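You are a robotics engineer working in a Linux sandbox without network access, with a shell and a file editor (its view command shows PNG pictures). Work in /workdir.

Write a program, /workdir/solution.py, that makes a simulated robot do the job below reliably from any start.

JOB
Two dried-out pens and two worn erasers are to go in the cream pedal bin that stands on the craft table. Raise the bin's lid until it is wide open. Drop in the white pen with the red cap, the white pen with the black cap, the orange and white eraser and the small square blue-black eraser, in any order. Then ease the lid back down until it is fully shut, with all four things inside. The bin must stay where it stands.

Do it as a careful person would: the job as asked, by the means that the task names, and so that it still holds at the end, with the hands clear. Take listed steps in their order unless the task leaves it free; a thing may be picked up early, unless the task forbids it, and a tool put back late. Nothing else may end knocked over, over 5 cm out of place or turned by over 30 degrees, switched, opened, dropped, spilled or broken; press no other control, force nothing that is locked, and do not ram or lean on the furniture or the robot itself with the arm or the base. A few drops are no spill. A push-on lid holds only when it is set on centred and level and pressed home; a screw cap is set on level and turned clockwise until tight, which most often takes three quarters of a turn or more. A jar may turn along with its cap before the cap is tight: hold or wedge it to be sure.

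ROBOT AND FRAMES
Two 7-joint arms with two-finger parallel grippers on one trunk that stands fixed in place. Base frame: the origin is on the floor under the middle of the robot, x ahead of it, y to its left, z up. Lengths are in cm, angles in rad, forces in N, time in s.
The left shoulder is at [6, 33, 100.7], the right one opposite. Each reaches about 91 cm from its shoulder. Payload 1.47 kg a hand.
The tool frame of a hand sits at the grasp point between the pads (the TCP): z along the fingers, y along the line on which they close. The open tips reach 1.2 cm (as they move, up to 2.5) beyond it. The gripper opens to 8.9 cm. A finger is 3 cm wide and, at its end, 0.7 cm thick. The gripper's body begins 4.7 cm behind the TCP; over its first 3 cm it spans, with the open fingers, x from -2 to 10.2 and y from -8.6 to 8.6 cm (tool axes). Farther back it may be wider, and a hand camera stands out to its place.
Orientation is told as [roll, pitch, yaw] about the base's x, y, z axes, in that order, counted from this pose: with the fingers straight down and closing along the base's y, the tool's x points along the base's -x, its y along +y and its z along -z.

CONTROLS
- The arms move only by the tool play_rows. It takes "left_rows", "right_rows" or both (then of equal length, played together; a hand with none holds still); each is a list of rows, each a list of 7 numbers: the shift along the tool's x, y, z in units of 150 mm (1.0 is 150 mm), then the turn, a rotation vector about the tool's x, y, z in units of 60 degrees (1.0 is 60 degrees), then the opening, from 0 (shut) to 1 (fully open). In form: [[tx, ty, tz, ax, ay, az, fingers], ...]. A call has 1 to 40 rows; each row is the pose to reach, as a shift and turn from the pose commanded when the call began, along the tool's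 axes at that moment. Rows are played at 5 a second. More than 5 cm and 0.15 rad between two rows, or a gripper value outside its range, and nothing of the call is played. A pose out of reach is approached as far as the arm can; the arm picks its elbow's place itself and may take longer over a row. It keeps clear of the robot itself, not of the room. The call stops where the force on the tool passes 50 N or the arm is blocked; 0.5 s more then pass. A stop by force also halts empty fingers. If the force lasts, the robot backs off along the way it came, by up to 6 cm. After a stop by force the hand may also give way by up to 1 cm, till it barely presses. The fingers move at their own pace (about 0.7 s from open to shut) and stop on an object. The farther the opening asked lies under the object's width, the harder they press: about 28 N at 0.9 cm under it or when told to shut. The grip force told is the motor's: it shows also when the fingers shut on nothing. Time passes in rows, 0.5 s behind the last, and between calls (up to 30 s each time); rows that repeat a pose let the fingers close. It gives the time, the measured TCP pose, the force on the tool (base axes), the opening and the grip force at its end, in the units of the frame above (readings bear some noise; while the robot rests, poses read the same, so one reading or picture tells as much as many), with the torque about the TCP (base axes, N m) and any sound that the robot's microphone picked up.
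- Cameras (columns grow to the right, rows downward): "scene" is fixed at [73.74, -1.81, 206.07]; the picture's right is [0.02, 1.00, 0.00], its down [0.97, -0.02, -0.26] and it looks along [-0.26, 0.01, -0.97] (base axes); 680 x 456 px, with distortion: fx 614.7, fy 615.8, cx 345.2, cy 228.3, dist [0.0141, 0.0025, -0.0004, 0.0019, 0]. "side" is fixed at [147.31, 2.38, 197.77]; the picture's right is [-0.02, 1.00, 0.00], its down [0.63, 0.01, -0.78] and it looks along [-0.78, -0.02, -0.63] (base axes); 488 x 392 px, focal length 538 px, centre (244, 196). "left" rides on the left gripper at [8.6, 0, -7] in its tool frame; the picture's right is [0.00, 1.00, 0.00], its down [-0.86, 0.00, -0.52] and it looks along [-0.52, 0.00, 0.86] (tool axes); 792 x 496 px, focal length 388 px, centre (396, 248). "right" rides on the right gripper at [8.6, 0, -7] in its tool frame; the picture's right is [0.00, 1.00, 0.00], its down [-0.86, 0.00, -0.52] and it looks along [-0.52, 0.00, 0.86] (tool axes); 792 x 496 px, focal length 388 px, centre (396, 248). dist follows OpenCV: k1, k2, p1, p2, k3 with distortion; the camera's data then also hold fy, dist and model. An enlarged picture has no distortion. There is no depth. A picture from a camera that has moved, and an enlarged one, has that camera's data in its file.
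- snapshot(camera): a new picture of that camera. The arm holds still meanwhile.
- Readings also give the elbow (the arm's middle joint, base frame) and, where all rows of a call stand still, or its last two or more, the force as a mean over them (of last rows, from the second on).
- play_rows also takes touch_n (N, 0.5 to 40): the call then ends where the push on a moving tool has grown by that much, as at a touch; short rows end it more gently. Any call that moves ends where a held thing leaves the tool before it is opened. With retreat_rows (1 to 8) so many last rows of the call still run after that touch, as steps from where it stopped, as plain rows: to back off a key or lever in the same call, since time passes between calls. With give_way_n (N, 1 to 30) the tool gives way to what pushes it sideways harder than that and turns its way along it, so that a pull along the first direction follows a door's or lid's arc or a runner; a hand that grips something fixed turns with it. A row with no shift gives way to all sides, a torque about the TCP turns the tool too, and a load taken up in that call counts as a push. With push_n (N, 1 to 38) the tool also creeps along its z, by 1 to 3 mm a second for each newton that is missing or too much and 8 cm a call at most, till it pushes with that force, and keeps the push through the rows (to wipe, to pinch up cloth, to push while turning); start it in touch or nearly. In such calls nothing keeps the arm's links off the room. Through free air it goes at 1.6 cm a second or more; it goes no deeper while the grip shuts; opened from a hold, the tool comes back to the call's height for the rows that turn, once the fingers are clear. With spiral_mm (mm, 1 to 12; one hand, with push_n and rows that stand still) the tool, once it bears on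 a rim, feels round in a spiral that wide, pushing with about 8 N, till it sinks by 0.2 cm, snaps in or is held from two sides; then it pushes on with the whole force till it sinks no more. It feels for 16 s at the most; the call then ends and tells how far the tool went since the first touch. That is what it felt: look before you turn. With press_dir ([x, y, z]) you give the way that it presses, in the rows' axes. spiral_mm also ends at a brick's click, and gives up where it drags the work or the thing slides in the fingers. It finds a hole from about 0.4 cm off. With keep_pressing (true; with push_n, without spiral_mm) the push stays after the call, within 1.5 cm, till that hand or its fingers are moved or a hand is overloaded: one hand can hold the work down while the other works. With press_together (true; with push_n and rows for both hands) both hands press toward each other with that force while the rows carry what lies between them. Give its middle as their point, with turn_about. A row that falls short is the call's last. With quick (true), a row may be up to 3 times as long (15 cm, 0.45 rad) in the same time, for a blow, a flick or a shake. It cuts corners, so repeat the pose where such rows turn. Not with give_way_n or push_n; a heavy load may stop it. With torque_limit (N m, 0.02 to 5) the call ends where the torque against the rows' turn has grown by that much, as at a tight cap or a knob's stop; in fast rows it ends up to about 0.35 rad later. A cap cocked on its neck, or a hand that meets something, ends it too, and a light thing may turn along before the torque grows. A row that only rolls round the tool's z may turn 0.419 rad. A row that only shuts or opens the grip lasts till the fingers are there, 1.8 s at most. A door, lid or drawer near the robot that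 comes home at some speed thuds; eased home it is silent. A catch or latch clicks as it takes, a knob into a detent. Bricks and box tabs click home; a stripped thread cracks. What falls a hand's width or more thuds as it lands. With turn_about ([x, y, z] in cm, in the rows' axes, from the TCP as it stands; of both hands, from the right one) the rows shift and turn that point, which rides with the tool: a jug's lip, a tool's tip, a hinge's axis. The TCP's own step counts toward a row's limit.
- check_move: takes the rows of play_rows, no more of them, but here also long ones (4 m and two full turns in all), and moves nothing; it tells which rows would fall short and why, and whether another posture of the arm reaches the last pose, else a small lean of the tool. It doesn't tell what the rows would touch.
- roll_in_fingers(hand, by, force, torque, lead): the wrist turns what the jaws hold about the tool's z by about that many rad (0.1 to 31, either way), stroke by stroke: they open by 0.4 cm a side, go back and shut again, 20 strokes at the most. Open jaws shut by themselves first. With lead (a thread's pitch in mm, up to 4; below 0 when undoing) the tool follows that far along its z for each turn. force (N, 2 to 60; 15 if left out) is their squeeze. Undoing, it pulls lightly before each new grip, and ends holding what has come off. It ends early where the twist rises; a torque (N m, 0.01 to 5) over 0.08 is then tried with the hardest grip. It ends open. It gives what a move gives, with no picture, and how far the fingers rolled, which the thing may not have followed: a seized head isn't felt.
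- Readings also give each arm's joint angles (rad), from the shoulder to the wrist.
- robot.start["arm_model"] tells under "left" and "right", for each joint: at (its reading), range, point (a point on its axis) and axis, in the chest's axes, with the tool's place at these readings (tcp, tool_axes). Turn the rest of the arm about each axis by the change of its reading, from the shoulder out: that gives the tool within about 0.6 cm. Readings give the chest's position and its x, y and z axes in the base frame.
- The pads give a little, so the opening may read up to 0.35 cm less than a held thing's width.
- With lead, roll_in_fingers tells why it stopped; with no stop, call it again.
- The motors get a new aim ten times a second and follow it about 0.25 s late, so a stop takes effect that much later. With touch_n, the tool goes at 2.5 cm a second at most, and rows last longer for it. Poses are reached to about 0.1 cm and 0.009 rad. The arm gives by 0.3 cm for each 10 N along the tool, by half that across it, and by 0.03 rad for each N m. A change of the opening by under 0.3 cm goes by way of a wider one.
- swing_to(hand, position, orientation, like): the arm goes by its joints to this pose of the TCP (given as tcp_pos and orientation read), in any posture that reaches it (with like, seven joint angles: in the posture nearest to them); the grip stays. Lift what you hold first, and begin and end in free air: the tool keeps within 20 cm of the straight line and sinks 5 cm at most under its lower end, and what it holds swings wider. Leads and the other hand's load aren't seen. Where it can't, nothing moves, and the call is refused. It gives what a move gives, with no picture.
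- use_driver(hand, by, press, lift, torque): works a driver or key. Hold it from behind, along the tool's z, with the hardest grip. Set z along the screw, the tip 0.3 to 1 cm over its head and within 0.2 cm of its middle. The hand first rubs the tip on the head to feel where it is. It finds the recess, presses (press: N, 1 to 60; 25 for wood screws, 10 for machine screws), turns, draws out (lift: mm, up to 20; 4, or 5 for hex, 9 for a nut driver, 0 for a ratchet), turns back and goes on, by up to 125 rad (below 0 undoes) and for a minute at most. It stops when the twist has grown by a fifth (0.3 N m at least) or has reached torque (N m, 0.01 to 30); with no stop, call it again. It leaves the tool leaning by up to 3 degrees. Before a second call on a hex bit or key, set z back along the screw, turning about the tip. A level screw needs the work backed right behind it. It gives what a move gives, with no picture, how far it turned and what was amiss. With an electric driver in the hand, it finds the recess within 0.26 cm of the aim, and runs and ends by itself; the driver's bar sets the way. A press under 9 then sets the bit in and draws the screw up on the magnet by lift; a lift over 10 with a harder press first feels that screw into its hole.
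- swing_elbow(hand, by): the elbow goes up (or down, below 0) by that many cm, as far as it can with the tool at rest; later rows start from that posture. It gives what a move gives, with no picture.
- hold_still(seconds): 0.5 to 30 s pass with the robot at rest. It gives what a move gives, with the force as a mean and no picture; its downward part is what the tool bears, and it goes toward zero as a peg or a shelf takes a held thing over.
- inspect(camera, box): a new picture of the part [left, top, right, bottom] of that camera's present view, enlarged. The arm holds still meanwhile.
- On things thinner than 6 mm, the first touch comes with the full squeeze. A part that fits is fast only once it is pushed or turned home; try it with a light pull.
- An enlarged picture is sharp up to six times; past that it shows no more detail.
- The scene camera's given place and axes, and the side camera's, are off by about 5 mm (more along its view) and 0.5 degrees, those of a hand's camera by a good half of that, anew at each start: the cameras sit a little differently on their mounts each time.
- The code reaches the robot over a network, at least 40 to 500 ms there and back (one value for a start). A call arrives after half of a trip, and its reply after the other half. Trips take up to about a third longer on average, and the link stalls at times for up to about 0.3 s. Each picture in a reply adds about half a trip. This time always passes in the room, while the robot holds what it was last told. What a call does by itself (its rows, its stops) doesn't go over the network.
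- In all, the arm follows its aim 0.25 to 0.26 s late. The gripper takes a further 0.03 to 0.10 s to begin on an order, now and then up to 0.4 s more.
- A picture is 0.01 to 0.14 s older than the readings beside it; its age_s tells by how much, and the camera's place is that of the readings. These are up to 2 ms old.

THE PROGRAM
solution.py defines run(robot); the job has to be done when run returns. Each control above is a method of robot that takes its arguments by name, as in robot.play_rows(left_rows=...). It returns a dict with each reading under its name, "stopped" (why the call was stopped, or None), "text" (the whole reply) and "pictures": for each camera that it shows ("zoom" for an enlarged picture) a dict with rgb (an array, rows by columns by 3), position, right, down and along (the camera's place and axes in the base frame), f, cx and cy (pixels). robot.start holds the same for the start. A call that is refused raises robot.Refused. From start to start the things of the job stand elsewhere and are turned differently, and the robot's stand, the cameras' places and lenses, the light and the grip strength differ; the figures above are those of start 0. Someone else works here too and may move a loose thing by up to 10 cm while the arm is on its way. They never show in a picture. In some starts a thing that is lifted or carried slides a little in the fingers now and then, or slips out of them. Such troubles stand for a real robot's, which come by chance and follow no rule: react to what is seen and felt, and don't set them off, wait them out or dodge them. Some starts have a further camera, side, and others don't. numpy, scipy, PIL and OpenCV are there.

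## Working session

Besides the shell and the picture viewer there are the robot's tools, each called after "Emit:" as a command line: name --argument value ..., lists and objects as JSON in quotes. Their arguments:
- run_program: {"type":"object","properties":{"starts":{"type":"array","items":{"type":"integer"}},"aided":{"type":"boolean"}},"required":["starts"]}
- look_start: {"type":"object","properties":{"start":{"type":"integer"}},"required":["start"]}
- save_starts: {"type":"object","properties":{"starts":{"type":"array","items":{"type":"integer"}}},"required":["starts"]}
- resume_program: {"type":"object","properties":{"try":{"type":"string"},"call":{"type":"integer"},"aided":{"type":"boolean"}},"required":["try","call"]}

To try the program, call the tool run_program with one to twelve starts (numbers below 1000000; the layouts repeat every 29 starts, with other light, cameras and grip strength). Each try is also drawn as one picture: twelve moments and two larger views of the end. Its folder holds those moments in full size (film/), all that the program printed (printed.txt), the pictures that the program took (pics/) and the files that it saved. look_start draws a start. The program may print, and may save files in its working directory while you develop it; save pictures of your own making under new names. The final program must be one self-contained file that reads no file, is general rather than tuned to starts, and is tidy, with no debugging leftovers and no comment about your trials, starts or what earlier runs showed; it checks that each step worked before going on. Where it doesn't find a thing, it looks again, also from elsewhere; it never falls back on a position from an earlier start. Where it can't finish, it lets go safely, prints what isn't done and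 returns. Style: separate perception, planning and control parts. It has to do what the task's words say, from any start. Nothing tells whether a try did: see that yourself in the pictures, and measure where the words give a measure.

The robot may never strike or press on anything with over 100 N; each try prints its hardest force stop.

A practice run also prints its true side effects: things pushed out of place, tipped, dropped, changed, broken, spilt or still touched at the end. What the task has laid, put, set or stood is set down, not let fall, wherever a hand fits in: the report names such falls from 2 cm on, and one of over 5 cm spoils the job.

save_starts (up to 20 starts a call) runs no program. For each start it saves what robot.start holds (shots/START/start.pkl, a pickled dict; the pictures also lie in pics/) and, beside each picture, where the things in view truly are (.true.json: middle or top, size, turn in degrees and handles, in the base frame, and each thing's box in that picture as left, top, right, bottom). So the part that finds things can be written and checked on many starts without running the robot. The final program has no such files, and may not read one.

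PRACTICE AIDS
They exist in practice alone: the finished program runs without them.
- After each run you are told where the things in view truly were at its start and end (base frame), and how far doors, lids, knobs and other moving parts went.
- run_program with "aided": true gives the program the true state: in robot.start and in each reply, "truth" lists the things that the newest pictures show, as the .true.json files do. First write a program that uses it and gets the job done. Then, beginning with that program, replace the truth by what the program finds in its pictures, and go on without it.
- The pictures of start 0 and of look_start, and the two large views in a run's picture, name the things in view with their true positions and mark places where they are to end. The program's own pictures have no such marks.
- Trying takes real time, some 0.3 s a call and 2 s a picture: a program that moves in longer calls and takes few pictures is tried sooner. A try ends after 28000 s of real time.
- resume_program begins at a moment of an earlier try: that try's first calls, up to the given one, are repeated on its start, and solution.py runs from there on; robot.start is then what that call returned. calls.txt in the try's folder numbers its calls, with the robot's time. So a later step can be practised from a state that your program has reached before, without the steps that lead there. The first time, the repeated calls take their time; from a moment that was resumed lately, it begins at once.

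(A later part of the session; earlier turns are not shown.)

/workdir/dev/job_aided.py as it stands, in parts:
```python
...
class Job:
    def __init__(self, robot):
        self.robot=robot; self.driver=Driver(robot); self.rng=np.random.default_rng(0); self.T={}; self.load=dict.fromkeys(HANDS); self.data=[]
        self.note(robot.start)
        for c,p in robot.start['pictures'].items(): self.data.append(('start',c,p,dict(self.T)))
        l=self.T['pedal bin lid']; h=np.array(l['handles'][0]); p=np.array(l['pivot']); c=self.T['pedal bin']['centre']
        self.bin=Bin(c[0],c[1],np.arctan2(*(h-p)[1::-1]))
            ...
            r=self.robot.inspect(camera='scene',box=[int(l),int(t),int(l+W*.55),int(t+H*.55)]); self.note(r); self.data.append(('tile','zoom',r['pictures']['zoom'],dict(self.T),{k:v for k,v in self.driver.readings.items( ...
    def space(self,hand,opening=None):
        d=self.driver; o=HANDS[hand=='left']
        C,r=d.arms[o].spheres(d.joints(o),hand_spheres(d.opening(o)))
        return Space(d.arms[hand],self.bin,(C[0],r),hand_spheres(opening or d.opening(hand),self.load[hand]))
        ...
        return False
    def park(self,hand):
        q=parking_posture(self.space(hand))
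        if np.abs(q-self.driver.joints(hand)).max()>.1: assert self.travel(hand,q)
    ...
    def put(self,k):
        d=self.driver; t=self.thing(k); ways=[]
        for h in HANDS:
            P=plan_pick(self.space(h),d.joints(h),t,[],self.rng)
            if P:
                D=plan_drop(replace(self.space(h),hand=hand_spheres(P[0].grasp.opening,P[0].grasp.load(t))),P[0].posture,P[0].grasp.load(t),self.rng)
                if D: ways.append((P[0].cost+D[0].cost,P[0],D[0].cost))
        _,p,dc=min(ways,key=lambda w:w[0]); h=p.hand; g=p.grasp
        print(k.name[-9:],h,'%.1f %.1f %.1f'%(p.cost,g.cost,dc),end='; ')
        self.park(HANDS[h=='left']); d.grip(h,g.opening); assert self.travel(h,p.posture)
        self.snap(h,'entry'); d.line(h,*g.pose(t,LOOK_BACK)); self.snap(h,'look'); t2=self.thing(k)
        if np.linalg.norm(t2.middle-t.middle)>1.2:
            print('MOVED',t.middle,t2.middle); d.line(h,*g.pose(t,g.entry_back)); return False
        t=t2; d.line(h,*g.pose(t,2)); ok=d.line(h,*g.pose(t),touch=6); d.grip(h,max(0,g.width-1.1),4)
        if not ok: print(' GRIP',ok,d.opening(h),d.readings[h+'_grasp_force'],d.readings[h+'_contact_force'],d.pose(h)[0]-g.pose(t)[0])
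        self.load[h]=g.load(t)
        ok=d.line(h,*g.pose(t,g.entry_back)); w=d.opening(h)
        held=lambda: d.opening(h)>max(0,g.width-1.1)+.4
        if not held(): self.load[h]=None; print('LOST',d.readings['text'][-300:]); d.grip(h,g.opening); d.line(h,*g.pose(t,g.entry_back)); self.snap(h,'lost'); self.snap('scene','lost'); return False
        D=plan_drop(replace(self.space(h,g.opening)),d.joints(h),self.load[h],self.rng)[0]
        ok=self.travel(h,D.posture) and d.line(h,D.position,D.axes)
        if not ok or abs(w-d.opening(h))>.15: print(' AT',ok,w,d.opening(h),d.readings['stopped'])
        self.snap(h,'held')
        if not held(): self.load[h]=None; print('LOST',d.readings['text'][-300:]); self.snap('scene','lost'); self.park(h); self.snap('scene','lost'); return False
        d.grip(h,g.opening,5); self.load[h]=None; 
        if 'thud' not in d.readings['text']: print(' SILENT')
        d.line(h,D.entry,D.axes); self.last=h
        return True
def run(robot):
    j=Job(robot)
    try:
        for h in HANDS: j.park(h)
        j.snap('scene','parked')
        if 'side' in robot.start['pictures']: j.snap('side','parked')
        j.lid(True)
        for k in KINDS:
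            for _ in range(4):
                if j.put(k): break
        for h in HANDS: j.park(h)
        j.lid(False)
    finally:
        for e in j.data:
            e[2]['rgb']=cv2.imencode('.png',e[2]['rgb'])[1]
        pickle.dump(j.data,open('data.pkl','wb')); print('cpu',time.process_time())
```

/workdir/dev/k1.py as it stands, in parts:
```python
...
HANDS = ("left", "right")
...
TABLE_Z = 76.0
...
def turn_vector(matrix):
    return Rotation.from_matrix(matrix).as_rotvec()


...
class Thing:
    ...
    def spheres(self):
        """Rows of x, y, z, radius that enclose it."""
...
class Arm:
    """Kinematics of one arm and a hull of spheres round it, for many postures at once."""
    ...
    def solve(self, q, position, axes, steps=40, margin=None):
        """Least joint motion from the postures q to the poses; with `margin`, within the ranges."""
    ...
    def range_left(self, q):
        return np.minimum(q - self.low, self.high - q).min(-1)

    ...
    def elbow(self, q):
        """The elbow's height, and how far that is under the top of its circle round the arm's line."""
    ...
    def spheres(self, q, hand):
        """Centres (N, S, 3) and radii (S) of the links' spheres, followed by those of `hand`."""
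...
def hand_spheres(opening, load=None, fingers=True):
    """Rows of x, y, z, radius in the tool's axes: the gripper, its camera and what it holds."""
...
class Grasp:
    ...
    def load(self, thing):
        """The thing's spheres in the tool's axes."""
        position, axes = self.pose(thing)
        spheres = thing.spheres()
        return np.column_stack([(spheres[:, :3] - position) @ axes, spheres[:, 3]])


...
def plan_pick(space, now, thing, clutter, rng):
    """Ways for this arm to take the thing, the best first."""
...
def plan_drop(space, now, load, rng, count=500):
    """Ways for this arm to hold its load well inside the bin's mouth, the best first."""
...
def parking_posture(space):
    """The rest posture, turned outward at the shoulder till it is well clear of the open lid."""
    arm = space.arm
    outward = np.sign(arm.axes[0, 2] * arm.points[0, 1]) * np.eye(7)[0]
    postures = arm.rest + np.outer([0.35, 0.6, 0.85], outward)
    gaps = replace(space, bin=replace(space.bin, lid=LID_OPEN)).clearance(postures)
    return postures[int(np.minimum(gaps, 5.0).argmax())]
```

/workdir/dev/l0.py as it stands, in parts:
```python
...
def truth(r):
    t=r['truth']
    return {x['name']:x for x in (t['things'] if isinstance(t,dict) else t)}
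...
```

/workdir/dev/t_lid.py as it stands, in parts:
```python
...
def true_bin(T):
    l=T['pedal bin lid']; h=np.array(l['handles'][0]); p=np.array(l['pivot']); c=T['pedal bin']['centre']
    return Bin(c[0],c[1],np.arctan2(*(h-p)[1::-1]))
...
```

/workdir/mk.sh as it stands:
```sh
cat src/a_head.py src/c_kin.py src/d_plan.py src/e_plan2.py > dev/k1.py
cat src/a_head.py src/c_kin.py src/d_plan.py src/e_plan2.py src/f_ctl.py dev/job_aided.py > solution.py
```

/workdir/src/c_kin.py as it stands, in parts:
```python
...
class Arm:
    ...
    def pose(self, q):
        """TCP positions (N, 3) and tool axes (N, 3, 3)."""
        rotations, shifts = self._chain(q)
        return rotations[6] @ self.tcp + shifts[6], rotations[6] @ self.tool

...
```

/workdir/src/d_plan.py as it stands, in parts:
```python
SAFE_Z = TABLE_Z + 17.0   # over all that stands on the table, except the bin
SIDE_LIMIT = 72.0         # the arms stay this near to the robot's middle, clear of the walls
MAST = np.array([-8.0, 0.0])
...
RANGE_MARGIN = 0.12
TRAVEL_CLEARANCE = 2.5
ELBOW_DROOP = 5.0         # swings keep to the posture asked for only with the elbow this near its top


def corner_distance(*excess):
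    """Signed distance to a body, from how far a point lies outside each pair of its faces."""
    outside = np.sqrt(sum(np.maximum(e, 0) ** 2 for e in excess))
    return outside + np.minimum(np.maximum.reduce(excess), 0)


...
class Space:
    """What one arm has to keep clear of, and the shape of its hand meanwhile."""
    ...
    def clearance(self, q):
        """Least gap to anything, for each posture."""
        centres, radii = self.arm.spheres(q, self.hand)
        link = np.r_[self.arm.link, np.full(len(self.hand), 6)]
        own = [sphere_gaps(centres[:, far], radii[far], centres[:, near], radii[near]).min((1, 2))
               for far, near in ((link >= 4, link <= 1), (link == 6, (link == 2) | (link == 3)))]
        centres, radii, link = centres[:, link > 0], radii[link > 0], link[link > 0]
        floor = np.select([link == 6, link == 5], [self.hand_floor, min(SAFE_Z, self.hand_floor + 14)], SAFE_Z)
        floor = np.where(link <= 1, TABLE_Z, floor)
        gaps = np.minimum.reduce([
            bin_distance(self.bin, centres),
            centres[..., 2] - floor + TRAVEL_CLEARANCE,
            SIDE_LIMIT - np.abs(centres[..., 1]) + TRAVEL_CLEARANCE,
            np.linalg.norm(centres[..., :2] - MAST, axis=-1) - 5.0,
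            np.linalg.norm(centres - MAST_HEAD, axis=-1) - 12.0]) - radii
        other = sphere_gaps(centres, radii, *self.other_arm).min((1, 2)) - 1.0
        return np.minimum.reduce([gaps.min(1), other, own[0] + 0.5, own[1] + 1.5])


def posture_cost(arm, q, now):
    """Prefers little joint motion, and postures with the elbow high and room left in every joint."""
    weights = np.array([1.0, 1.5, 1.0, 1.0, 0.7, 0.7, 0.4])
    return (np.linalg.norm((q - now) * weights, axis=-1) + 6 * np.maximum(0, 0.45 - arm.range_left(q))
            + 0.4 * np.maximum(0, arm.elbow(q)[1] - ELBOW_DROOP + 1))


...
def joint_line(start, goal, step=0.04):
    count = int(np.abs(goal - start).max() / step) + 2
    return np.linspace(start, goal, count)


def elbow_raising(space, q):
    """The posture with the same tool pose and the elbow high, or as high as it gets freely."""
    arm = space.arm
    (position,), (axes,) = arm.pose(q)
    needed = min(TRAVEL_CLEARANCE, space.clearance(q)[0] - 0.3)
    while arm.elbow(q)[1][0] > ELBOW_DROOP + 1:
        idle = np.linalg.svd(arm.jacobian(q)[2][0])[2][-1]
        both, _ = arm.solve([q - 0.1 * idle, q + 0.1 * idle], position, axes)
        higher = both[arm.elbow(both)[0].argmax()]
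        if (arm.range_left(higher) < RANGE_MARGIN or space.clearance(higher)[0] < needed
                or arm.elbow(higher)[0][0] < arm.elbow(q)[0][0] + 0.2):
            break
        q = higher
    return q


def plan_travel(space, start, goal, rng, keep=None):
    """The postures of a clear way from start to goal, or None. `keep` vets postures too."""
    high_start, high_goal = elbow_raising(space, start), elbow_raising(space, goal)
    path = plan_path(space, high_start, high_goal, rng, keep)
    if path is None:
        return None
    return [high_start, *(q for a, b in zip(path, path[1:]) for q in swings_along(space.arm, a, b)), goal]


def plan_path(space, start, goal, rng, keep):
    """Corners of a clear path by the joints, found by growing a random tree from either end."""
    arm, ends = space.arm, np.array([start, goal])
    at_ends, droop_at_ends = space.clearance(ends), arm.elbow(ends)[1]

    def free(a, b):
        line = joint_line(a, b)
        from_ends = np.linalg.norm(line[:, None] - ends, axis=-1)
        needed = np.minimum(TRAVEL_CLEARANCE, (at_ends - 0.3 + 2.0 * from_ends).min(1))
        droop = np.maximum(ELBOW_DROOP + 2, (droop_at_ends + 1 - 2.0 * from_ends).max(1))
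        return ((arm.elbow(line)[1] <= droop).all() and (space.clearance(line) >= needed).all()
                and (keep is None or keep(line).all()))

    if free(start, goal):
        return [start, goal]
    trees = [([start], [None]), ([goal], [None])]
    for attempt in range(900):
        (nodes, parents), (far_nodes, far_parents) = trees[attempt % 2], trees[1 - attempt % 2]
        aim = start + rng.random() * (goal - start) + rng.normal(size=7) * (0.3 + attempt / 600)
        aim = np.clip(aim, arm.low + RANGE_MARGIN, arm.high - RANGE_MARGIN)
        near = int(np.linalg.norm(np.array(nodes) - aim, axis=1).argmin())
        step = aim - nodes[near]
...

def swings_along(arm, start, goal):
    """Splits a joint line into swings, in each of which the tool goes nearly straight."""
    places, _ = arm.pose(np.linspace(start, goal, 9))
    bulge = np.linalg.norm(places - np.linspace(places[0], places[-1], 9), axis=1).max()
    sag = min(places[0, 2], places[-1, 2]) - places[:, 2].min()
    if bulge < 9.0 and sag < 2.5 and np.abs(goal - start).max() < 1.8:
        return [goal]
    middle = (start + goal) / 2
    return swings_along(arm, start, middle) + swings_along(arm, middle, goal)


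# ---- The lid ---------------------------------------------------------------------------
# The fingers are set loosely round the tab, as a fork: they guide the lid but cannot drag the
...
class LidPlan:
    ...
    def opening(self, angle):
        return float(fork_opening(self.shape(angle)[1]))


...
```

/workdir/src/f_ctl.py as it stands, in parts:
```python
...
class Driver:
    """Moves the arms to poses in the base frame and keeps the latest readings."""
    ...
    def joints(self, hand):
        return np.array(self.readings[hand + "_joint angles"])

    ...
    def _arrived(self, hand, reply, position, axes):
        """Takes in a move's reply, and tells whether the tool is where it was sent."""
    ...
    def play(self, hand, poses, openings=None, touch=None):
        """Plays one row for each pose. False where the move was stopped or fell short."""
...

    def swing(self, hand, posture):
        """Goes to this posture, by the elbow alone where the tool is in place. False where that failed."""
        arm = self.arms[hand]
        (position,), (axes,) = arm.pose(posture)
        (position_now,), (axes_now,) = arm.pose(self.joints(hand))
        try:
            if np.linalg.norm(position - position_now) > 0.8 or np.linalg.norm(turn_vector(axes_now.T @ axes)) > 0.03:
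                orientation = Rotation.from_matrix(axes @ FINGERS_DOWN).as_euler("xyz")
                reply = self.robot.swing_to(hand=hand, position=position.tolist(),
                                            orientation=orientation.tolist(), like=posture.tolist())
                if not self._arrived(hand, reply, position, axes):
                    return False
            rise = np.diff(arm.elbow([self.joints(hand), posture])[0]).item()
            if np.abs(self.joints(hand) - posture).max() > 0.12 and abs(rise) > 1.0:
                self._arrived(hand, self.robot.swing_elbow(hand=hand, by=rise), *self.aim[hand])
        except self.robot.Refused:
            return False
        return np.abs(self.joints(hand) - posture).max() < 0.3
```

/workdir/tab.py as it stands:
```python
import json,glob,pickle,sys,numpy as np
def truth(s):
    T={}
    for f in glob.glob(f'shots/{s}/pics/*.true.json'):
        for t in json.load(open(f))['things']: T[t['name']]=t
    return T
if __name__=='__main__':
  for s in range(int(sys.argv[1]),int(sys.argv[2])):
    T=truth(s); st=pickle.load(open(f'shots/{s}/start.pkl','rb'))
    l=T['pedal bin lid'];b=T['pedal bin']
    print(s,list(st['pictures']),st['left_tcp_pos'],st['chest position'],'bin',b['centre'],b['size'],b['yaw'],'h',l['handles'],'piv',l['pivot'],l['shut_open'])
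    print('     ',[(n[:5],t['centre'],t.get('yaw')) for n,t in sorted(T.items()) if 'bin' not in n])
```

Emit:
run_program --starts '[26]' --aided true

```text
start 26: the program ran to its end; ended at 39 s after 31 calls; force stops 0; side effects: none; picture: runs/015_start26/film.png
truly, at the start (base frame, cm): pedal bin lid middle [67.1, -1.0, 112.3], turned to -0.0 degrees (shut 0.0, open 94.0); eraser middle [44.2, 11.0, 76.6], turned -80.0 degrees; pedal bin middle [67.0, -1.0, 93.2], turned 93.0 degrees; navy eraser block middle [57.6, -27.4, 76.6], turned -130.0 degrees; black fine liner middle [47.1, -24.7, 76.6], turned 0.0 degrees; red fine liner middle [46.0, 26.4, 76.6], turned 0.0 degrees
truly, at the end (base frame, cm): pedal bin lid middle [67.1, -1.0, 112.3], turned to -0.0 degrees (shut 0.0, open 94.0); eraser middle [44.2, 11.0, 76.6], turned -80.0 degrees; pedal bin middle [67.0, -1.0, 93.2], turned 93.0 degrees; navy eraser block middle [57.6, -27.4, 76.6], turned -130.0 degrees; black fine liner middle [47.1, -24.7, 76.6], turned 0.0 degrees; red fine liner middle [46.0, 26.4, 76.6], turned 0.0 degrees
truly, parts that move: pedal bin lid turns from 0 (shut) to 94 (open) degrees: -0 at the start, -0 to -0 on the way, -0 at the end
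.07] 0.01 [ 34.19  16.65 127.78] dt 16.5
b REF [ 0.85 -0.13 -0.79  1.73  1.61  1.47 -1.72] [ 51.92   9.59 138.06] [-2.64  1.43 -1.02] it found no way there; nothing moved
s0.25 [ 0.93 -0.39 -0.71  1.71  0.82  1.73 -1.98] [ 0.92 -0.38 -0.7   1.71  0.82  1.73 -1.99] 0.01 [ 36.99  12.56 130.61] dt 18.0
s0.50 [ 0.91 -0.3  -0.74  1.72  1.08  1.64 -1.9 ] [ 0.88 -0.29 -0.72  1.71  1.09  1.65 -1.9 ] 0.03 [ 40.99   9.9  133.54] dt 19.2
s0.75 [ 0.88 -0.22 -0.76  1.73  1.35  1.55 -1.81] [ 0.89 -0.22 -0.77  1.73  1.35  1.55 -1.81] 0.01 [ 46.07   8.86 136.15] dt 20.4
s1.00 [ 0.85 -0.13 -0.79  1.73  1.61  1.47 -1.72] [ 0.88 -0.13 -0.82  1.72  1.61  1.47 -1.72] 0.03 [ 51.92   9.59 138.06] dt 21.6
a [ 0.96 -0.48 -0.68  1.71  0.56  1.81 -2.07] [ 0.95 -0.48 -0.67  1.71  0.56  1.81 -2.08] 0.01 [ 34.19  16.65 127.78] dt 23.7
nolike REF [ 0.85 -0.13 -0.79  1.73  1.61  1.47 -1.72] [ 51.92   9.59 138.06] [-2.64  1.43 -1.02] it found no way there; nothing moved
a [ 0.96 -0.48 -0.68  1.71  0.56  1.81 -2.07] [ 0.95 -0.48 -0.67  1.71  0.56  1.81 -2.08] 0.01 [ 34.19  16.65 127.78] dt 24.8
rest [ 1.12 -0.9  -0.57  1.69 -0.54  2.18 -2.34] [ 1.11 -0.89 -0.57  1.69 -0.54  2.18 -2.34] 0.01 [ 30.6   43.43 122.94] dt 26.9

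a [ 1.37 -0.78 -1.01  1.37  0.02  1.52 -1.85] [ 1.37 -0.78 -1.01  1.37  0.02  1.52 -1.85] 0.00 [ 48.72 -37.39 135.41] dt 29.5
b REF [ 2.02 -0.88 -1.54  1.04  0.41  1.   -1.07] [ 70.36 -38.95 139.07] [-1.85  1.47  2.3 ] it found no way there; nothing moved
s0.25 [ 1.53 -0.81 -1.14  1.29  0.12  1.39 -1.66] [ 1.52 -0.78 -1.16  1.28  0.15  1.4  -1.67] 0.03 [ 53.65 -37.69 137.82] dt 30.9
s0.50 [ 1.7  -0.83 -1.27  1.21  0.21  1.26 -1.46] [ 1.69 -0.81 -1.3   1.2   0.25  1.27 -1.48] 0.04 [ 58.99 -38.25 139.31] dt 32.0
s0.75 [ 1.86 -0.85 -1.41  1.12  0.31  1.13 -1.27] [ 1.86 -0.85 -1.42  1.12  0.33  1.14 -1.27] 0.01 [ 64.63 -38.77 139.73] dt 33.1
s1.00 [ 2.02 -0.88 -1.54  1.04  0.41  1.   -1.07] [ 2.02 -0.9  -1.52  1.04  0.38  1.   -1.06] 0.03 [ 70.36 -38.95 139.07] dt 34.3
a [ 1.37 -0.78 -1.01  1.37  0.02  1.52 -1.85] [ 1.37 -0.78 -1.01  1.37  0.02  1.52 -1.85] 0.00 [ 48.72 -37.39 135.41] dt 36.2
nolike REF [ 2.02 -0.88 -1.54  1.04  0.41  1.   -1.07] [ 70.36 -38.95 139.07] [-1.85  1.47  2.3 ] it found no way there; nothing moved
a [ 1.37 -0.78 -1.01  1.37  0.02  1.52 -1.85] [ 1.37 -0.78 -1.01  1.37  0.02  1.52 -1.85] 0.00 [ 48.72 -37.39 135.41] dt 37.4
rest [ 0.65 -0.7  -0.5   1.73 -0.35  2.02 -2.64] [ 0.66 -0.71 -0.49  1.74 -0.35  2.02 -2.64] 0.01 [ 30.6  -43.4  122.93] dt 39.3
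```

```bash
cd /workdir && head -12 runs/015_start26/printed.txt
```

```text
 [ 0.55 -0.7  -0.5   1.73 -0.35  2.02 -2.64] [ 0.56 -0.7  -0.5   1.73 -0.35  2.02 -2.64] 0.00 [ 29.44 -45.8  122.93] dt 2.2

a [ 1.04 -0.24 -0.59  1.36 -0.28  1.61 -1.38] [ 1.   -0.23 -0.57  1.35 -0.26  1.61 -1.39] 0.04 [ 49.62  23.47 130.73] dt 4.1
b REF [ 1.11  0.36 -0.67  1.02 -0.09  1.09 -0.33] [ 63.12  -1.74 130.43] [-0.62  0.54  2.06] it found no way there; nothing moved
s0.25 [ 1.06 -0.09 -0.61  1.28 -0.23  1.48 -1.12] [ 0.98 -0.08 -0.55  1.26 -0.22  1.49 -1.13] 0.07 [ 53.91  17.78 131.44] dt 5.6
s0.50 [ 1.08  0.06 -0.63  1.19 -0.18  1.35 -0.85] [ 0.98  0.06 -0.53  1.18 -0.19  1.36 -0.85] 0.10 [ 57.68  11.67 131.68] dt 6.8
s0.75 [ 1.09  0.21 -0.65  1.1  -0.14  1.22 -0.59] [ 0.98  0.2  -0.51  1.1  -0.18  1.23 -0.57] 0.14 [ 60.8    5.15 131.37] dt 8.0
s1.00 [ 1.11  0.36 -0.67  1.02 -0.09  1.09 -0.33] [ 1.07  0.35 -0.61  1.02 -0.12  1.09 -0.32] 0.06 [ 63.12  -1.74 130.43] dt 9.2
a [ 1.04 -0.24 -0.59  1.36 -0.28  1.61 -1.38] [ 0.99 -0.24 -0.56  1.36 -0.26  1.6  -1.4 ] 0.05 [ 49.62  23.47 130.73] dt 11.3
nolike REF [ 1.11  0.36 -0.67  1.02 -0.09  1.09 -0.33] [ 63.12  -1.74 130.43] [-0.62  0.54  2.06] it found no way there; nothing moved
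a [ 1.04 -0.24 -0.59  1.36 -0.28  1.61 -1.38] [ 0.99 -0.23 -0.56  1.36 -0.26  1.61 -1.4 ] 0.05 [ 49.62  23.47 130.73] dt 12.4
rest [ 1.12 -0.9  -0.57  1.69 -0.54  2.18 -2.34] [ 1.11 -0.89 -0.57  1.7  -0.54  2.18 -2.35] 0.01 [ 30.6   43.43 122.94] dt 14.4
```

```bash
cd /workdir && cat > dev/job_sw.py <<'EOF'

import pickle, time
np.set_printoptions(precision=2,suppress=True,linewidth=200)
class View:
    def __init__(s,name,p): s.name=name; s.p=p
def run(robot):
    d=Driver(robot)
    def to(h,p,o=(0,0,0)):
        try:
            r=robot.swing_to(hand=h, position=list(p), orientation=list(o))
        except robot.Refused as e:
            print(p,'REF',e); return
        d.readings.update(r); print(p,d.pose(h)[0],d.joints(h),r['stopped'],r['t'])
    to('right',(25,-50,123))
    for p in [(50,30,110),(55,28,100),(62,26,100),(62,18,100),(62,8,100),(62,26,100),(45,26,85),(45,20,74),(45,26,100),(55,20,100),(55,0,100),(55,-22,100),(55,22,100)]: to('left',p)
EOF
cat src/a_head.py src/c_kin.py src/d_plan.py src/e_plan2.py src/f_ctl.py dev/job_sw.py > solution.py
```

```text
(no output)
```

Emit:
run_program --starts '[26]' --aided true

```text
start 26: the program ran to its end; ended at 27 s after 14 calls; force stops 1, the hardest at 50 N; side effects: bin was pushed out of place; picture: runs/016_start26/film.png
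truly, at the start (base frame, cm): pedal bin lid middle [67.1, -1.0, 112.3], turned to -0.0 degrees (shut 0.0, open 94.0); eraser middle [44.2, 11.0, 76.6], turned -80.0 degrees; pedal bin middle [67.0, -1.0, 93.2], turned 93.0 degrees; navy eraser block middle [57.6, -27.4, 76.6], turned -130.0 degrees; black fine liner middle [47.1, -24.7, 76.6], turned 0.0 degrees; red fine liner middle [46.0, 26.4, 76.6], turned 0.0 degrees
truly, at the end (base frame, cm): pedal bin lid middle [69.3, -10.4, 112.3], turned to -0.0 degrees (shut 0.0, open 94.0); eraser middle [44.2, 11.0, 76.6], turned -80.0 degrees; pedal bin middle [69.2, -10.4, 93.2], turned 105.0 degrees; navy eraser block middle [57.6, -27.4, 76.6], turned -130.0 degrees; black fine liner middle [47.1, -24.7, 76.6], turned 0.0 degrees; red fine liner middle [46.0, 26.3, 76.6], turned 0.0 degrees; red fine liner cap middle [46.0, 31.7, 76.6], turned 0.0 degrees; green ink pad middle [70.5, 24.5, 76.8], turned -84.0 degrees; green ink pad lid middle [69.0, 35.5, 76.6], turned -94.0 degrees; square stamp block middle [79.0, 26.5, 76.6], turned -99.0 degrees; felt ink blender middle [68.2, 45.0, 79.3], turned -90.0 degrees; snowflake stamp middle [78.5, 35.0, 77.2], turned -78.0 degrees; holly stamp middle [85.0, 35.5, 77.2], turned -98.0 degrees; gem sticker sheet middle [83.3, 0.9, 76.0], turned -67.0 degrees; gold border sticker middle [85.1, 1.4, 76.1], turned -67.0 degrees; greeting cling stamp middle [82.5, 49.0, 77.5], turned -90.0 degrees
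truly, parts that move: pedal bin lid turns from 0 (shut) to 94 (open) degrees: -0 at the start, -0 to -0 on the way, -0 at the end; stamping platform lid turns from 0 (shut) to 115 (open) degrees: -0.2 at the start, -0.2 to -0.2 on the way, -0.2 at the end; pedal turns from 0 (shut) to 6 (open) degrees: -0 at the start, -0 to -0 on the way, -0 at the end
(25, -50, 123) [ 24.98 -49.99 123.02] [-1.27 -0.61  0.28  1.77  0.17  1.96  2.16] None 6.2
(50, 30, 110) [ 50.05  29.99 110.01] [ 1.81 -0.8  -1.14  1.73 -0.72  1.76 -2.48] None 7.8
(55, 28, 100) [54.95 28.02 99.95] [ 1.97 -0.82 -1.42  1.82 -0.81  1.52 -2.46] None 9.0
(62, 26, 100) [62.01 25.99 99.96] [ 2.3  -0.85 -1.64  1.5  -0.85  1.57 -2.51] None 10.4
(62, 18, 100) [ 62.09  18.4  100.  ] [ 2.5  -0.86 -1.69  1.42 -0.85  1.57 -2.4 ] None 11.6
(62, 8, 100) [ 62.04   8.21 100.03] [ 2.81 -0.91 -1.78  1.23 -0.88  1.62 -2.29] None 12.8
(62, 26, 100) [61.93 26.01 99.98] [ 2.3  -0.85 -1.64  1.5  -0.85  1.56 -2.51] None 14.5
(45, 26, 85) [44.93 25.99 85.01] [ 1.71 -0.75 -1.46  2.41 -0.9   1.05 -2.3 ] None 16.4
(45, 20, 74) [45.69 21.99 78.37] [ 2.05 -0.76 -1.78  2.37 -1.02  0.91 -2.15] stopped (left hand): the force on the tool passed its limit at 50 N (the readings are from after the stop); the commanded pose is now the measured one 17.9
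(45, 26, 100) [44.98 25.95 99.99] [ 1.39 -0.57 -1.    2.2  -0.49  1.31 -2.54] None 19.8
(55, 20, 100) [ 54.98  20.01 100.03] [ 2.21 -0.37 -1.77  1.8  -0.38  1.28 -2.6 ] None 21.6
(55, 0, 100) [55.   -0.06 99.93] [ 0.64  0.41 -0.05  1.41  0.02  1.32 -2.56] None 24.4
(55, -22, 100) REF it found no way there; nothing moved
(55, 22, 100) [54.95 22.03 99.93] [-0.92  0.24  1.25  1.83 -0.25  1.24 -2.73] None 27.3
```

```bash
cd /workdir && python - <<'EOF'
p='src/d_plan.py'; s=open(p).read()
s=s.replace('''ELBOW_DROOP = 5.0         # swings keep to the posture asked for only with the elbow this near its top
''','''ELBOW_STRAY = 0.45        # the most that a joint may stray from the planned path
''')
s=s.replace("0.4 * np.maximum(0, arm.elbow(q)[1] - ELBOW_DROOP + 1))","0.1 * np.maximum(0, arm.elbow(q)[1] - 4.0))")
old=s[s.index('def elbow_raising('):s.index('    if free(start, goal):')]
new='''def plan_travel(space, start, goal, rng, keep=None):
    """Closely spaced postures on a clear way from start to goal, or None. `keep` vets postures too."""
    corners = plan_corners(space, start, goal, rng, keep)
    return corners and list(np.vstack([joint_line(a, b)[1:] for a, b in zip(corners, corners[1:])]))


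def plan_corners(space, start, goal, rng, keep):
    """Corners of a clear path by the joints, found by growing a random tree from either end."""
    arm, ends = space.arm, np.array([start, goal])
    gap_at_ends, agility_at_ends = space.clearance(ends), arm.agility(ends)

    def free(a, b):
        line = joint_line(a, b)
        from_ends = np.linalg.norm(line[:, None] - ends, axis=-1)
        gap = np.minimum(TRAVEL_CLEARANCE, (gap_at_ends - 0.3 + 2.0 * from_ends).min(1))
        agility = np.minimum(0.05, (0.7 * agility_at_ends + 0.02 * from_ends).min(1))
        return ((arm.agility(line) >= agility).all() and (space.clearance(line) >= gap).all()
                and (keep is None or keep(line).all()))

'''
s=s.replace(old,new)
old=s[s.index('def swings_along('):s.index('# ---- The lid')]
new='''def stretch_by_rows(space, q, path):
    """How many postures of the path the arm can follow by its tool poses alone.

    The arm places its elbow itself, so it strays from the path and has to be set right at times."""
    arm, path, followed = space.arm, np.array(path), []
    for position, axes in zip(*arm.pose(path)):
        q, _ = arm.solve(q, position, axes, steps=4)
        followed.append(q[0])
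    followed = np.array(followed)
    sound = ((np.abs(followed - path).max(1) < ELBOW_STRAY)
             & (arm.range_left(followed) > np.minimum(RANGE_MARGIN, arm.range_left(path)) - 0.06)
             & (space.clearance(followed) > np.minimum(TRAVEL_CLEARANCE, space.clearance(path)) - 0.7))
    return len(path) if sound.all() else int(sound.argmin())


'''
s=s.replace(old,new)
open(p,'w').write(s)

p='src/f_ctl.py'; s=open(p).read()
old=s[s.index('    def swing(self'):]
new='''    def glide(self, hand, postures):
        """Leads the tool through the poses of these closely spaced postures, starting and ending gently."""
        arm, postures = self.arms[hand], np.vstack([self.joints(hand), postures])
        positions, axes = arm.pose(postures)
        rows = np.maximum(np.linalg.norm(np.diff(positions, axis=0), axis=1) / 4.0,
                          np.linalg.norm(turn_vector(axes[1:] @ axes[:-1].transpose(0, 2, 1)), axis=1) / 0.125)
        marks = np.r_[0, np.cumsum(rows + 0.05)]
        count = int(marks[-1]) + 3
        speeds = np.minimum(1.0, 0.35 * np.minimum(np.arange(count) + 1, count - np.arange(count)))
        stops = marks[-1] * np.cumsum(speeds) / speeds.sum()
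        stations = np.column_stack([np.interp(stops, marks, joint) for joint in postures.T])
        return self.play(hand, list(zip(*arm.pose(stations))))

    def set_elbow(self, hand, posture):
        """Takes the arm toward this posture while the tool stays in place."""
        arm, aim = self.arms[hand], self.aim[hand]
        if np.abs(self.joints(hand) - posture).max() < 0.1:
            return
        heights, droops = arm.elbow([self.joints(hand), posture])
        try:
            if droops.max() > 2.0 and abs(heights[1] - heights[0]) > 0.8:
                reply = self.robot.swing_elbow(hand=hand, by=float(heights[1] - heights[0]))
            else:
                reply = self.robot.swing_to(hand=hand, position=self.readings[hand + "_tcp_pos"],
                                            orientation=self.readings[hand + "_orientation"], like=posture.tolist())
                aim = self.pose(hand)
        except self.robot.Refused:
            return
        self._arrived(hand, reply, *aim)
'''
s=s.replace(old,new)
open(p,'w').write(s)

p='dev/job_aided.py'; s=open(p).read()
old=s[s.index('    def space(self'):s.index('    def park(')]
new='''    def space(self,hand,opening=None,parked=False):
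        d=self.driver; o=HANDS[hand=='left']
        C,r=d.arms[o].spheres(parking_posture(self.space(o)) if parked else d.joints(o),hand_spheres(d.opening(o)))
        return Space(d.arms[hand],self.bin,(C[0],r),hand_spheres(opening or d.opening(hand),self.load[hand]))
    def travel(self,hand,goal,keep=None):
        d=self.driver
        for _ in range(3):
            sp=self.space(hand); path=plan_travel(sp,d.joints(hand),goal,self.rng,keep)
            if path is None: print('NO path'); return False
            while path:
                n=stretch_by_rows(sp,d.joints(hand),path)
                if not n: print('STUCK',hand,d.joints(hand),path[0].round(2)); break
                if not d.glide(hand,path[:n]): print('GLIDE',hand,d.joints(hand),path[n-1].round(2),d.readings['stopped'],d.pose(hand)[0]-d.arms[hand].pose(path[n-1])[0]); break
                q0=d.joints(hand); d.set_elbow(hand,path[n-1]); e=np.abs(d.joints(hand)-path[n-1]).max()
                self.stat.append((n,np.abs(q0-path[n-1]).max(),e))
                if e>.2 or np.abs(q0-path[n-1]).max()>.6: print('ELBOW',hand,q0.round(2),path[n-1].round(2),d.joints(hand).round(2),d.arms[hand].elbow([q0,path[n-1]])[1].round(1))
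                path=path[n:]
            if np.abs(d.joints(hand)-goal).max()<.25 and not path: return True
        return False
'''
s=s.replace(old,new).replace("self.data=[]","self.data=[]; self.stat=[]")
s=s.replace("P=plan_pick(self.space(h),","P=plan_pick(self.space(h,parked=True),").replace("D=plan_drop(replace(self.space(h),hand","D=plan_drop(replace(self.space(h,parked=True),hand")
s=s.replace("print('cpu',time.process_time())","print('cpu %.0f'%time.process_time(),len(j.stat),sum(x[1]>.1 for x in j.stat))")
open(p,'w').write(s)
EOF
sh mk.sh
```

```text
(no output)
```

Emit:
run_program --starts '[16,17,3]' --aided true

```text
start 16: the program ran to its end; ended at 268 s after 129 calls; force stops 0; side effects: none; picture: runs/017_start16/film.png
truly, at the start (base frame, cm): pedal bin lid middle [64.9, -5.0, 112.3], turned to -0.0 degrees (shut 0.0, open 94.0); eraser middle [46.6, 8.8, 76.6], turned 153.0 degrees; pedal bin middle [65.0, -5.0, 93.2], turned -90.0 degrees; navy eraser block middle [45.0, -13.6, 76.6], turned -72.0 degrees; black fine liner middle [47.1, -24.7, 76.6], turned 0.0 degrees; red fine liner middle [46.0, 26.4, 76.6], turned 0.0 degrees
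truly, at the end (base frame, cm): pedal bin lid middle [64.9, -5.0, 112.3], turned to -0.0 degrees (shut 0.0, open 94.0); eraser middle [65.7, -3.8, 80.1], turned 22.0 degrees; pedal bin middle [65.0, -5.0, 93.2], turned -90.0 degrees; navy eraser block middle [58.5, -6.4, 79.0], turned 119.0 degrees; black fine liner middle [68.5, -2.9, 79.0], turned 132.0 degrees; red fine liner middle [63.3, -5.0, 79.0], turned -28.0 degrees
truly, parts that move: pedal bin lid turns from 0 (shut) to 94 (open) degrees: -0 at the start, -0 to 94 on the way, -0 at the end; pedal turns from 0 (shut) to 6 (open) degrees: -0 at the start, -0 to -0 on the way, -0 at the end; heat tool switch slides from 0 (shut) to 8 (open) mm: 0 at the start, 0 to 0 on the way, 0 at the end; stamp cleaner pump slides from 0 (shut) to 6 (open) mm: -0 at the start, -0 to -0 on the way, -0 at the end
lid right 7.0 [60.  5.] [99. 32.] [12.3]
ELBOW right [ 0.64 -0.08  0.09  1.34 -0.29  1.42 -0.54] [ 0.88 -0.08 -0.14  1.34 -0.32  1.42 -0.53] [ 0.64 -0.08  0.09  1.34 -0.29  1.41 -0.54] [0. 0.]
lid 94.0 [65.0, -5.0, 93.2] -90.0
e red cap right 1.5 0.3 1.2; black cap right 1.0 0.0 1.7; te eraser right 0.5 0.0 0.9; ck eraser left 2.2 0.0 1.9; lid right 6.7 [59.  6.] [99. 32.] [8.]
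lid -0.0 [65.0, -5.0, 93.2] -90.0
cpu 14 23 18

start 17: the program crashed; ended at 43 s after 28 calls; force stops 0; side effects: none; picture: runs/017_start17/film.png
truly, at the start (base frame, cm): pedal bin lid middle [59.9, -30.0, 112.3], turned to -0.0 degrees (shut 0.0, open 94.0); eraser middle [63.5, -13.4, 76.6], turned 17.0 degrees; pedal bin middle [60.0, -30.0, 93.2], turned -90.0 degrees; navy eraser block middle [47.1, -51.5, 76.6], turned 123.0 degrees; black fine liner middle [42.1, -49.7, 76.6], turned 0.0 degrees; red fine liner middle [41.0, 1.4, 76.6], turned 0.0 degrees; pedal middle [45.0, -30.0, 79.9], turned to -0.0 degrees (shut 0.0, open 6.0)
truly, at the end (base frame, cm): pedal bin lid middle [59.9, -30.0, 112.3], turned to -0.0 degrees (shut 0.0, open 94.0); eraser middle [63.5, -13.4, 76.6], turned 17.0 degrees; pedal bin middle [60.0, -30.0, 93.2], turned -90.0 degrees; navy eraser block middle [47.1, -51.5, 76.6], turned 123.0 degrees; black fine liner middle [42.1, -49.7, 76.6], turned 0.0 degrees; red fine liner middle [41.0, 1.4, 76.6], turned 0.0 degrees; pedal middle [45.0, -30.0, 79.9], turned to -0.0 degrees (shut 0.0, open 6.0); black fine liner cap middle [42.2, -44.3, 76.6], turned 0.0 degrees
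truly, parts that move: pedal bin lid turns from 0 (shut) to 94 (open) degrees: -0 at the start, -0 to -0 on the way, -0 at the end; pedal turns from 0 (shut) to 6 (open) degrees: -0 at the start, -0 to -0 on the way, -0 at the end
lid right 4.9 [ 73. -16.] [98. 30.] [26.8]
STUCK right [ 1.056 -1.412 -0.956  2.175 -0.269  1.293 -1.88 ] [ 1.   -1.35 -0.98  2.18 -0.18  1.27 -1.99]
STUCK right [ 1.084 -1.574 -1.059  2.239 -0.267  1.251 -2.398] [ 1.04 -1.51 -1.09  2.24 -0.19  1.23 -2.51]
STUCK right [ 1.089 -1.588 -1.065  2.236 -0.271  1.255 -2.421] [ 1.07 -1.57 -1.08  2.24 -0.23  1.25 -2.47]
STUCK right [ 1.093 -1.604 -1.07   2.236 -0.274  1.255 -2.445] [ 1.07 -1.58 -1.08  2.24 -0.23  1.25 -2.5 ]
STUCK right [ 1.094 -1.618 -1.075  2.238 -0.276  1.257 -2.461] [ 1.08 -1.59 -1.09  2.24 -0.23  1.25 -2.51]
STUCK right [ 1.098 -1.627 -1.077  2.236 -0.276  1.262 -2.475] [ 1.07 -1.59 -1.09  2.24 -0.23  1.25 -2.54]
STUCK right [ 1.1   -1.634 -1.077  2.232 -0.276  1.267 -2.487] [ 1.08 -1.6  -1.1   2.24 -0.23  1.25 -2.55]
STUCK right [ 1.098 -1.642 -1.079  2.238 -0.279  1.262 -2.494] [ 1.08 -1.6  -1.1   2.23 -0.23  1.25 -2.55]
STUCK right [ 1.101 -1.651 -1.08   2.234 -0.279  1.267 -2.508] [ 1.08 -1.61 -1.1   2.24 -0.23  1.25 -2.56]
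STUCK right [ 1.101 -1.651 -1.08   2.234 -0.279  1.267 -2.508] [ 1.09 -1.62 -1.08  2.23 -0.25  1.27 -2.54]
STUCK right [ 1.101 -1.651 -1.08   2.234 -0.279  1.267 -2.508] [ 1.09 -1.62 -1.08  2.23 -0.25  1.27 -2.54]
STUCK right [ 1.101 -1.651 -1.08   2.234 -0.279  1.267 -2.508] [ 1.09 -1.62 -1.08  2.23 -0.25  1.27 -2.54]
STUCK right [ 1.101 -1.651 -1.08   2.234 -0.279  1.267 -2.508] [ 1.08 -1.62 -1.09  2.24 -0.24  1.25 -2.54]
STUCK right [ 1.101 -1.651 -1.08   2.234 -0.279  1.267 -2.508] [ 1.08 -1.62 -1.09  2.24 -0.24  1.25 -2.54]
STUCK right [ 1.101 -1.651 -1.08   2.234 -0.279  1.267 -2.508] [ 1.08 -1.62 -1.09  2.24 -0.24  1.25 -2.54]
STUCK right [ 1.101 -1.651 -1.08   2.234 -0.279  1.267 -2.508] [ 1.08 -1.62 -1.09  2.24 -0.24  1.25 -2.54]
STUCK right [ 1.101 -1.651 -1.08   2.234 -0.279  1.267 -2.508] [ 1.08 -1.62 -1.09  2.24 -0.24  1.25 -2.54]
STUCK right [ 1.101 -1.651 -1.08   2.234 -0.279  1.267 -2.508] [ 1.08 -1.62 -1.09  2.24 -0.24  1.25 -2.54]
cpu 3 16 7
Traceback (most recent call last):
  File "solution.py", line 971, in run
    j.lid(True)
    ~~~~~^^^^^^
  File "solution.py", line 916, in lid
    p=next(x for x in plans[:6] if x.hand==h and self.travel(h,x.posture))
StopIteration

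start 3: the program ran to its end; ended at 266 s after 139 calls; force stops 0; side effects: none; picture: runs/017_start3/film.png
truly, at the start (base frame, cm): pedal bin lid middle [53.7, 4.9, 112.3], turned to -0.0 degrees (shut 0.0, open 94.0); eraser middle [44.4, 42.0, 76.6], turned 177.0 degrees; pedal bin middle [53.8, 4.9, 93.2], turned -85.0 degrees; navy eraser block middle [45.9, -31.1, 76.6], turned 143.0 degrees; black fine liner middle [37.1, -19.7, 76.6], turned 0.0 degrees; red fine liner middle [36.0, 31.4, 76.6], turned 0.0 degrees
truly, at the end (base frame, cm): pedal bin lid middle [53.7, 4.9, 112.3], turned to -0.0 degrees (shut 0.0, open 94.0); eraser middle [51.5, 4.4, 79.0], turned 147.0 degrees; pedal bin middle [53.8, 4.9, 93.2], turned -85.0 degrees; navy eraser block middle [56.6, 11.7, 79.0], turned 146.0 degrees; black fine liner middle [52.6, -0.3, 79.0], turned -123.0 degrees; red fine liner middle [56.2, 7.2, 79.0], turned 47.0 degrees
truly, parts that move: pedal bin lid turns from 0 (shut) to 94 (open) degrees: -0 at the start, -0 to 94 on the way, -0 at the end; pedal turns from 0 (shut) to 6 (open) degrees: -0 at the start, -0 to -0 on the way, -0 at the end; heat tool switch slides from 0 (shut) to 8 (open) mm: 0 at the start, 0 to 0 on the way, 0 at the end; stamp cleaner pump slides from 0 (shut) to 6 (open) mm: -0 at the start, -0 to -0 on the way, -0 at the end; stamping platform lid turns from 0 (shut) to 115 (open) degrees: -0.2 at the start, -0.2 to -0.2 on the way, -0.2 at the end
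lid left 1.7 [-93. -13.] [-96.  -1.] [22.6]
lid 94.0 [53.8, 4.9, 93.2] -85.0
e red cap right 1.5 0.3 0.7; LOST -13.92, 121.58]
right joints allow a turn about the tool's z of: [3.84, -2.793]
chest position: [-0.01, -0.02, 100.7]
chest axes: [[1.0, 0.0, 0.0001], [0.0, 1.0, 0.0002], [-0.0001, -0.0002, 1.0]]
stopped in row 11 (right hand): the held thing left the tool; the commanded pose is now the measured one
e red cap right 0.9 0.3 0.9; black cap left 1.2 0.0 0.8; te eraser left 0.8 0.0 1.0; ck eraser left 0.9 0.3 0.6; lid left 1.5 [-89. -14.] [-88.  10.] [5.1]
lid -0.0 [53.8, 4.9, 93.2] -85.0
cpu 17 24 15
```

```bash
cd /workdir && ls runs | tail -5 && sh mk.sh && cat > dev/t4.py <<'EOF'
import sys,pickle; sys.path[:0]=['dev','.']
from t_lid import *
st=pickle.load(open('shots/17/start.pkl','rb')); B=true_bin(truth(17)); arms={h:Arm(st,h) for h in HANDS}
C,r=arms['left'].spheres(arms['left'].rest,hand_spheres(8.87)); arm=arms['right']
sp=Space(arm,B,(C[0],r),hand_spheres(4))
for q in ([1.101,-1.651,-1.08,2.234,-0.279,1.267,-2.508],[1.08,-1.62,-1.09,2.24,-0.24,1.25,-2.54],[1.056,-1.412,-0.956,2.175,-0.269,1.293,-1.88],[1.,-1.35,-0.98,2.18,-0.18,1.27,-1.99]):
    q=np.array(q); c,rr=arm.spheres(q,sp.hand); print(sp.clearance(q),(np.abs(c[0,:,1])+rr).max(),(c[0,:,2]-rr)[arm.link.size*0+7:arm.link.size].min(),arm.range_left(q))
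EOF
python dev/t4.py; python - <<'EOF'
import sys; sys.path.insert(0,'/workdir'); import os; os.chdir('/workdir')
import glob,json
names={}
for f in glob.glob('shots/*/pics/*.true.json'):
    for t in json.load(open(f))['things']: names.setdefault(t['name'],[]).append(t.get('centre'))
print({k:len(v) for k,v in names.items()})
EOF
```

```text
015_start26
016_start26
017_start16
017_start17
017_start3
[-1.17] 73.46714180614572 89.33102712557721 0.3735799999999998
[-0.35] 73.40216779485561 90.1539945851235 0.4045799999999997
[1.99] 72.51435201004473 97.29514408280306 0.6125799999999999
[2.51] 71.98814586461502 98.20825960516495 0.6745799999999997
{'pedal bin lid': 160, 'eraser': 160, 'pedal bin': 160, 'navy eraser block': 160, 'black fine liner': 160, 'red fine liner': 160, 'pedal': 4}
```

View /workdir/runs/017_start3/film.png

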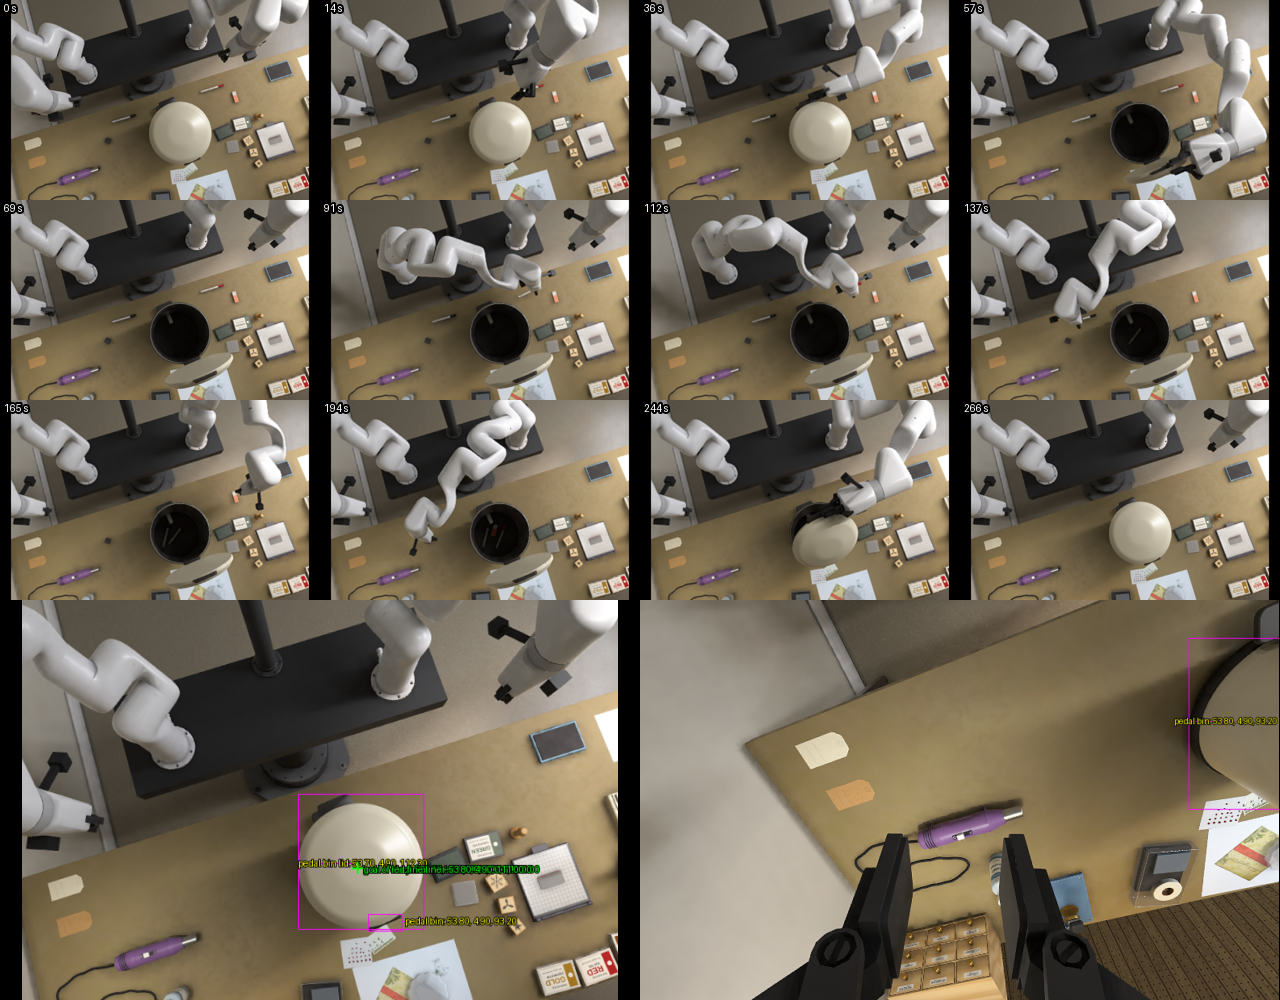

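```bash
cd /workdir && python - <<'EOF'
p='src/d_plan.py'; s=open(p).read()
s=s.replace('''SIDE_LIMIT = 72.0 ''','''TABLE_FRONT = 22.0        # the table begins no nearer than this
SIDE_LIMIT = 72.0 ''')
s=s.replace('''        floor = np.where(link <= 1, TABLE_Z, floor)
''','')
s=s.replace('''            centres[..., 2] - floor + TRAVEL_CLEARANCE,
''','''            corner_distance(TABLE_FRONT - centres[..., 0], centres[..., 2] - floor) + TRAVEL_CLEARANCE,
            centres[..., 2] - np.minimum(floor, TABLE_Z + 6.0) + TRAVEL_CLEARANCE,
''')
s=s.replace("np.minimum(TRAVEL_CLEARANCE, space.clearance(path)) - 0.7))","np.minimum(1.5, space.clearance(path) - 0.8)))")
open(p,'w').write(s)
p='src/f_ctl.py'; s=open(p).read()
s=s.replace("posture).max() < 0.1:","posture).max() < 0.07:")
open(p,'w').write(s)
EOF
sh mk.sh; python dev/t4.py; python - <<'EOF'
import os,sys; os.chdir('/workdir'); sys.path.insert(0,'.')
from tab import truth
print(sorted(truth(s)['black fine liner']['centre'][0] for s in range(29)))
EOF
```

```text
[1.03] 73.46714180614572 89.33102712557721 0.3735799999999998
[1.1] 73.40216779485561 90.1539945851235 0.4045799999999997
[1.99] 72.51435201004473 97.29514408280306 0.6125799999999999
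[2.51] 71.98814586461502 98.20825960516495 0.6745799999999997
[32.1, 32.1, 32.1, 32.1, 37.1, 37.1, 37.1, 37.1, 37.1, 37.1, 37.1, 37.1, 37.1, 37.1, 37.1, 42.1, 42.1, 42.1, 42.1, 42.1, 42.1, 47.1, 47.1, 47.1, 47.1, 47.1, 47.1, 52.1, 57.1]
```

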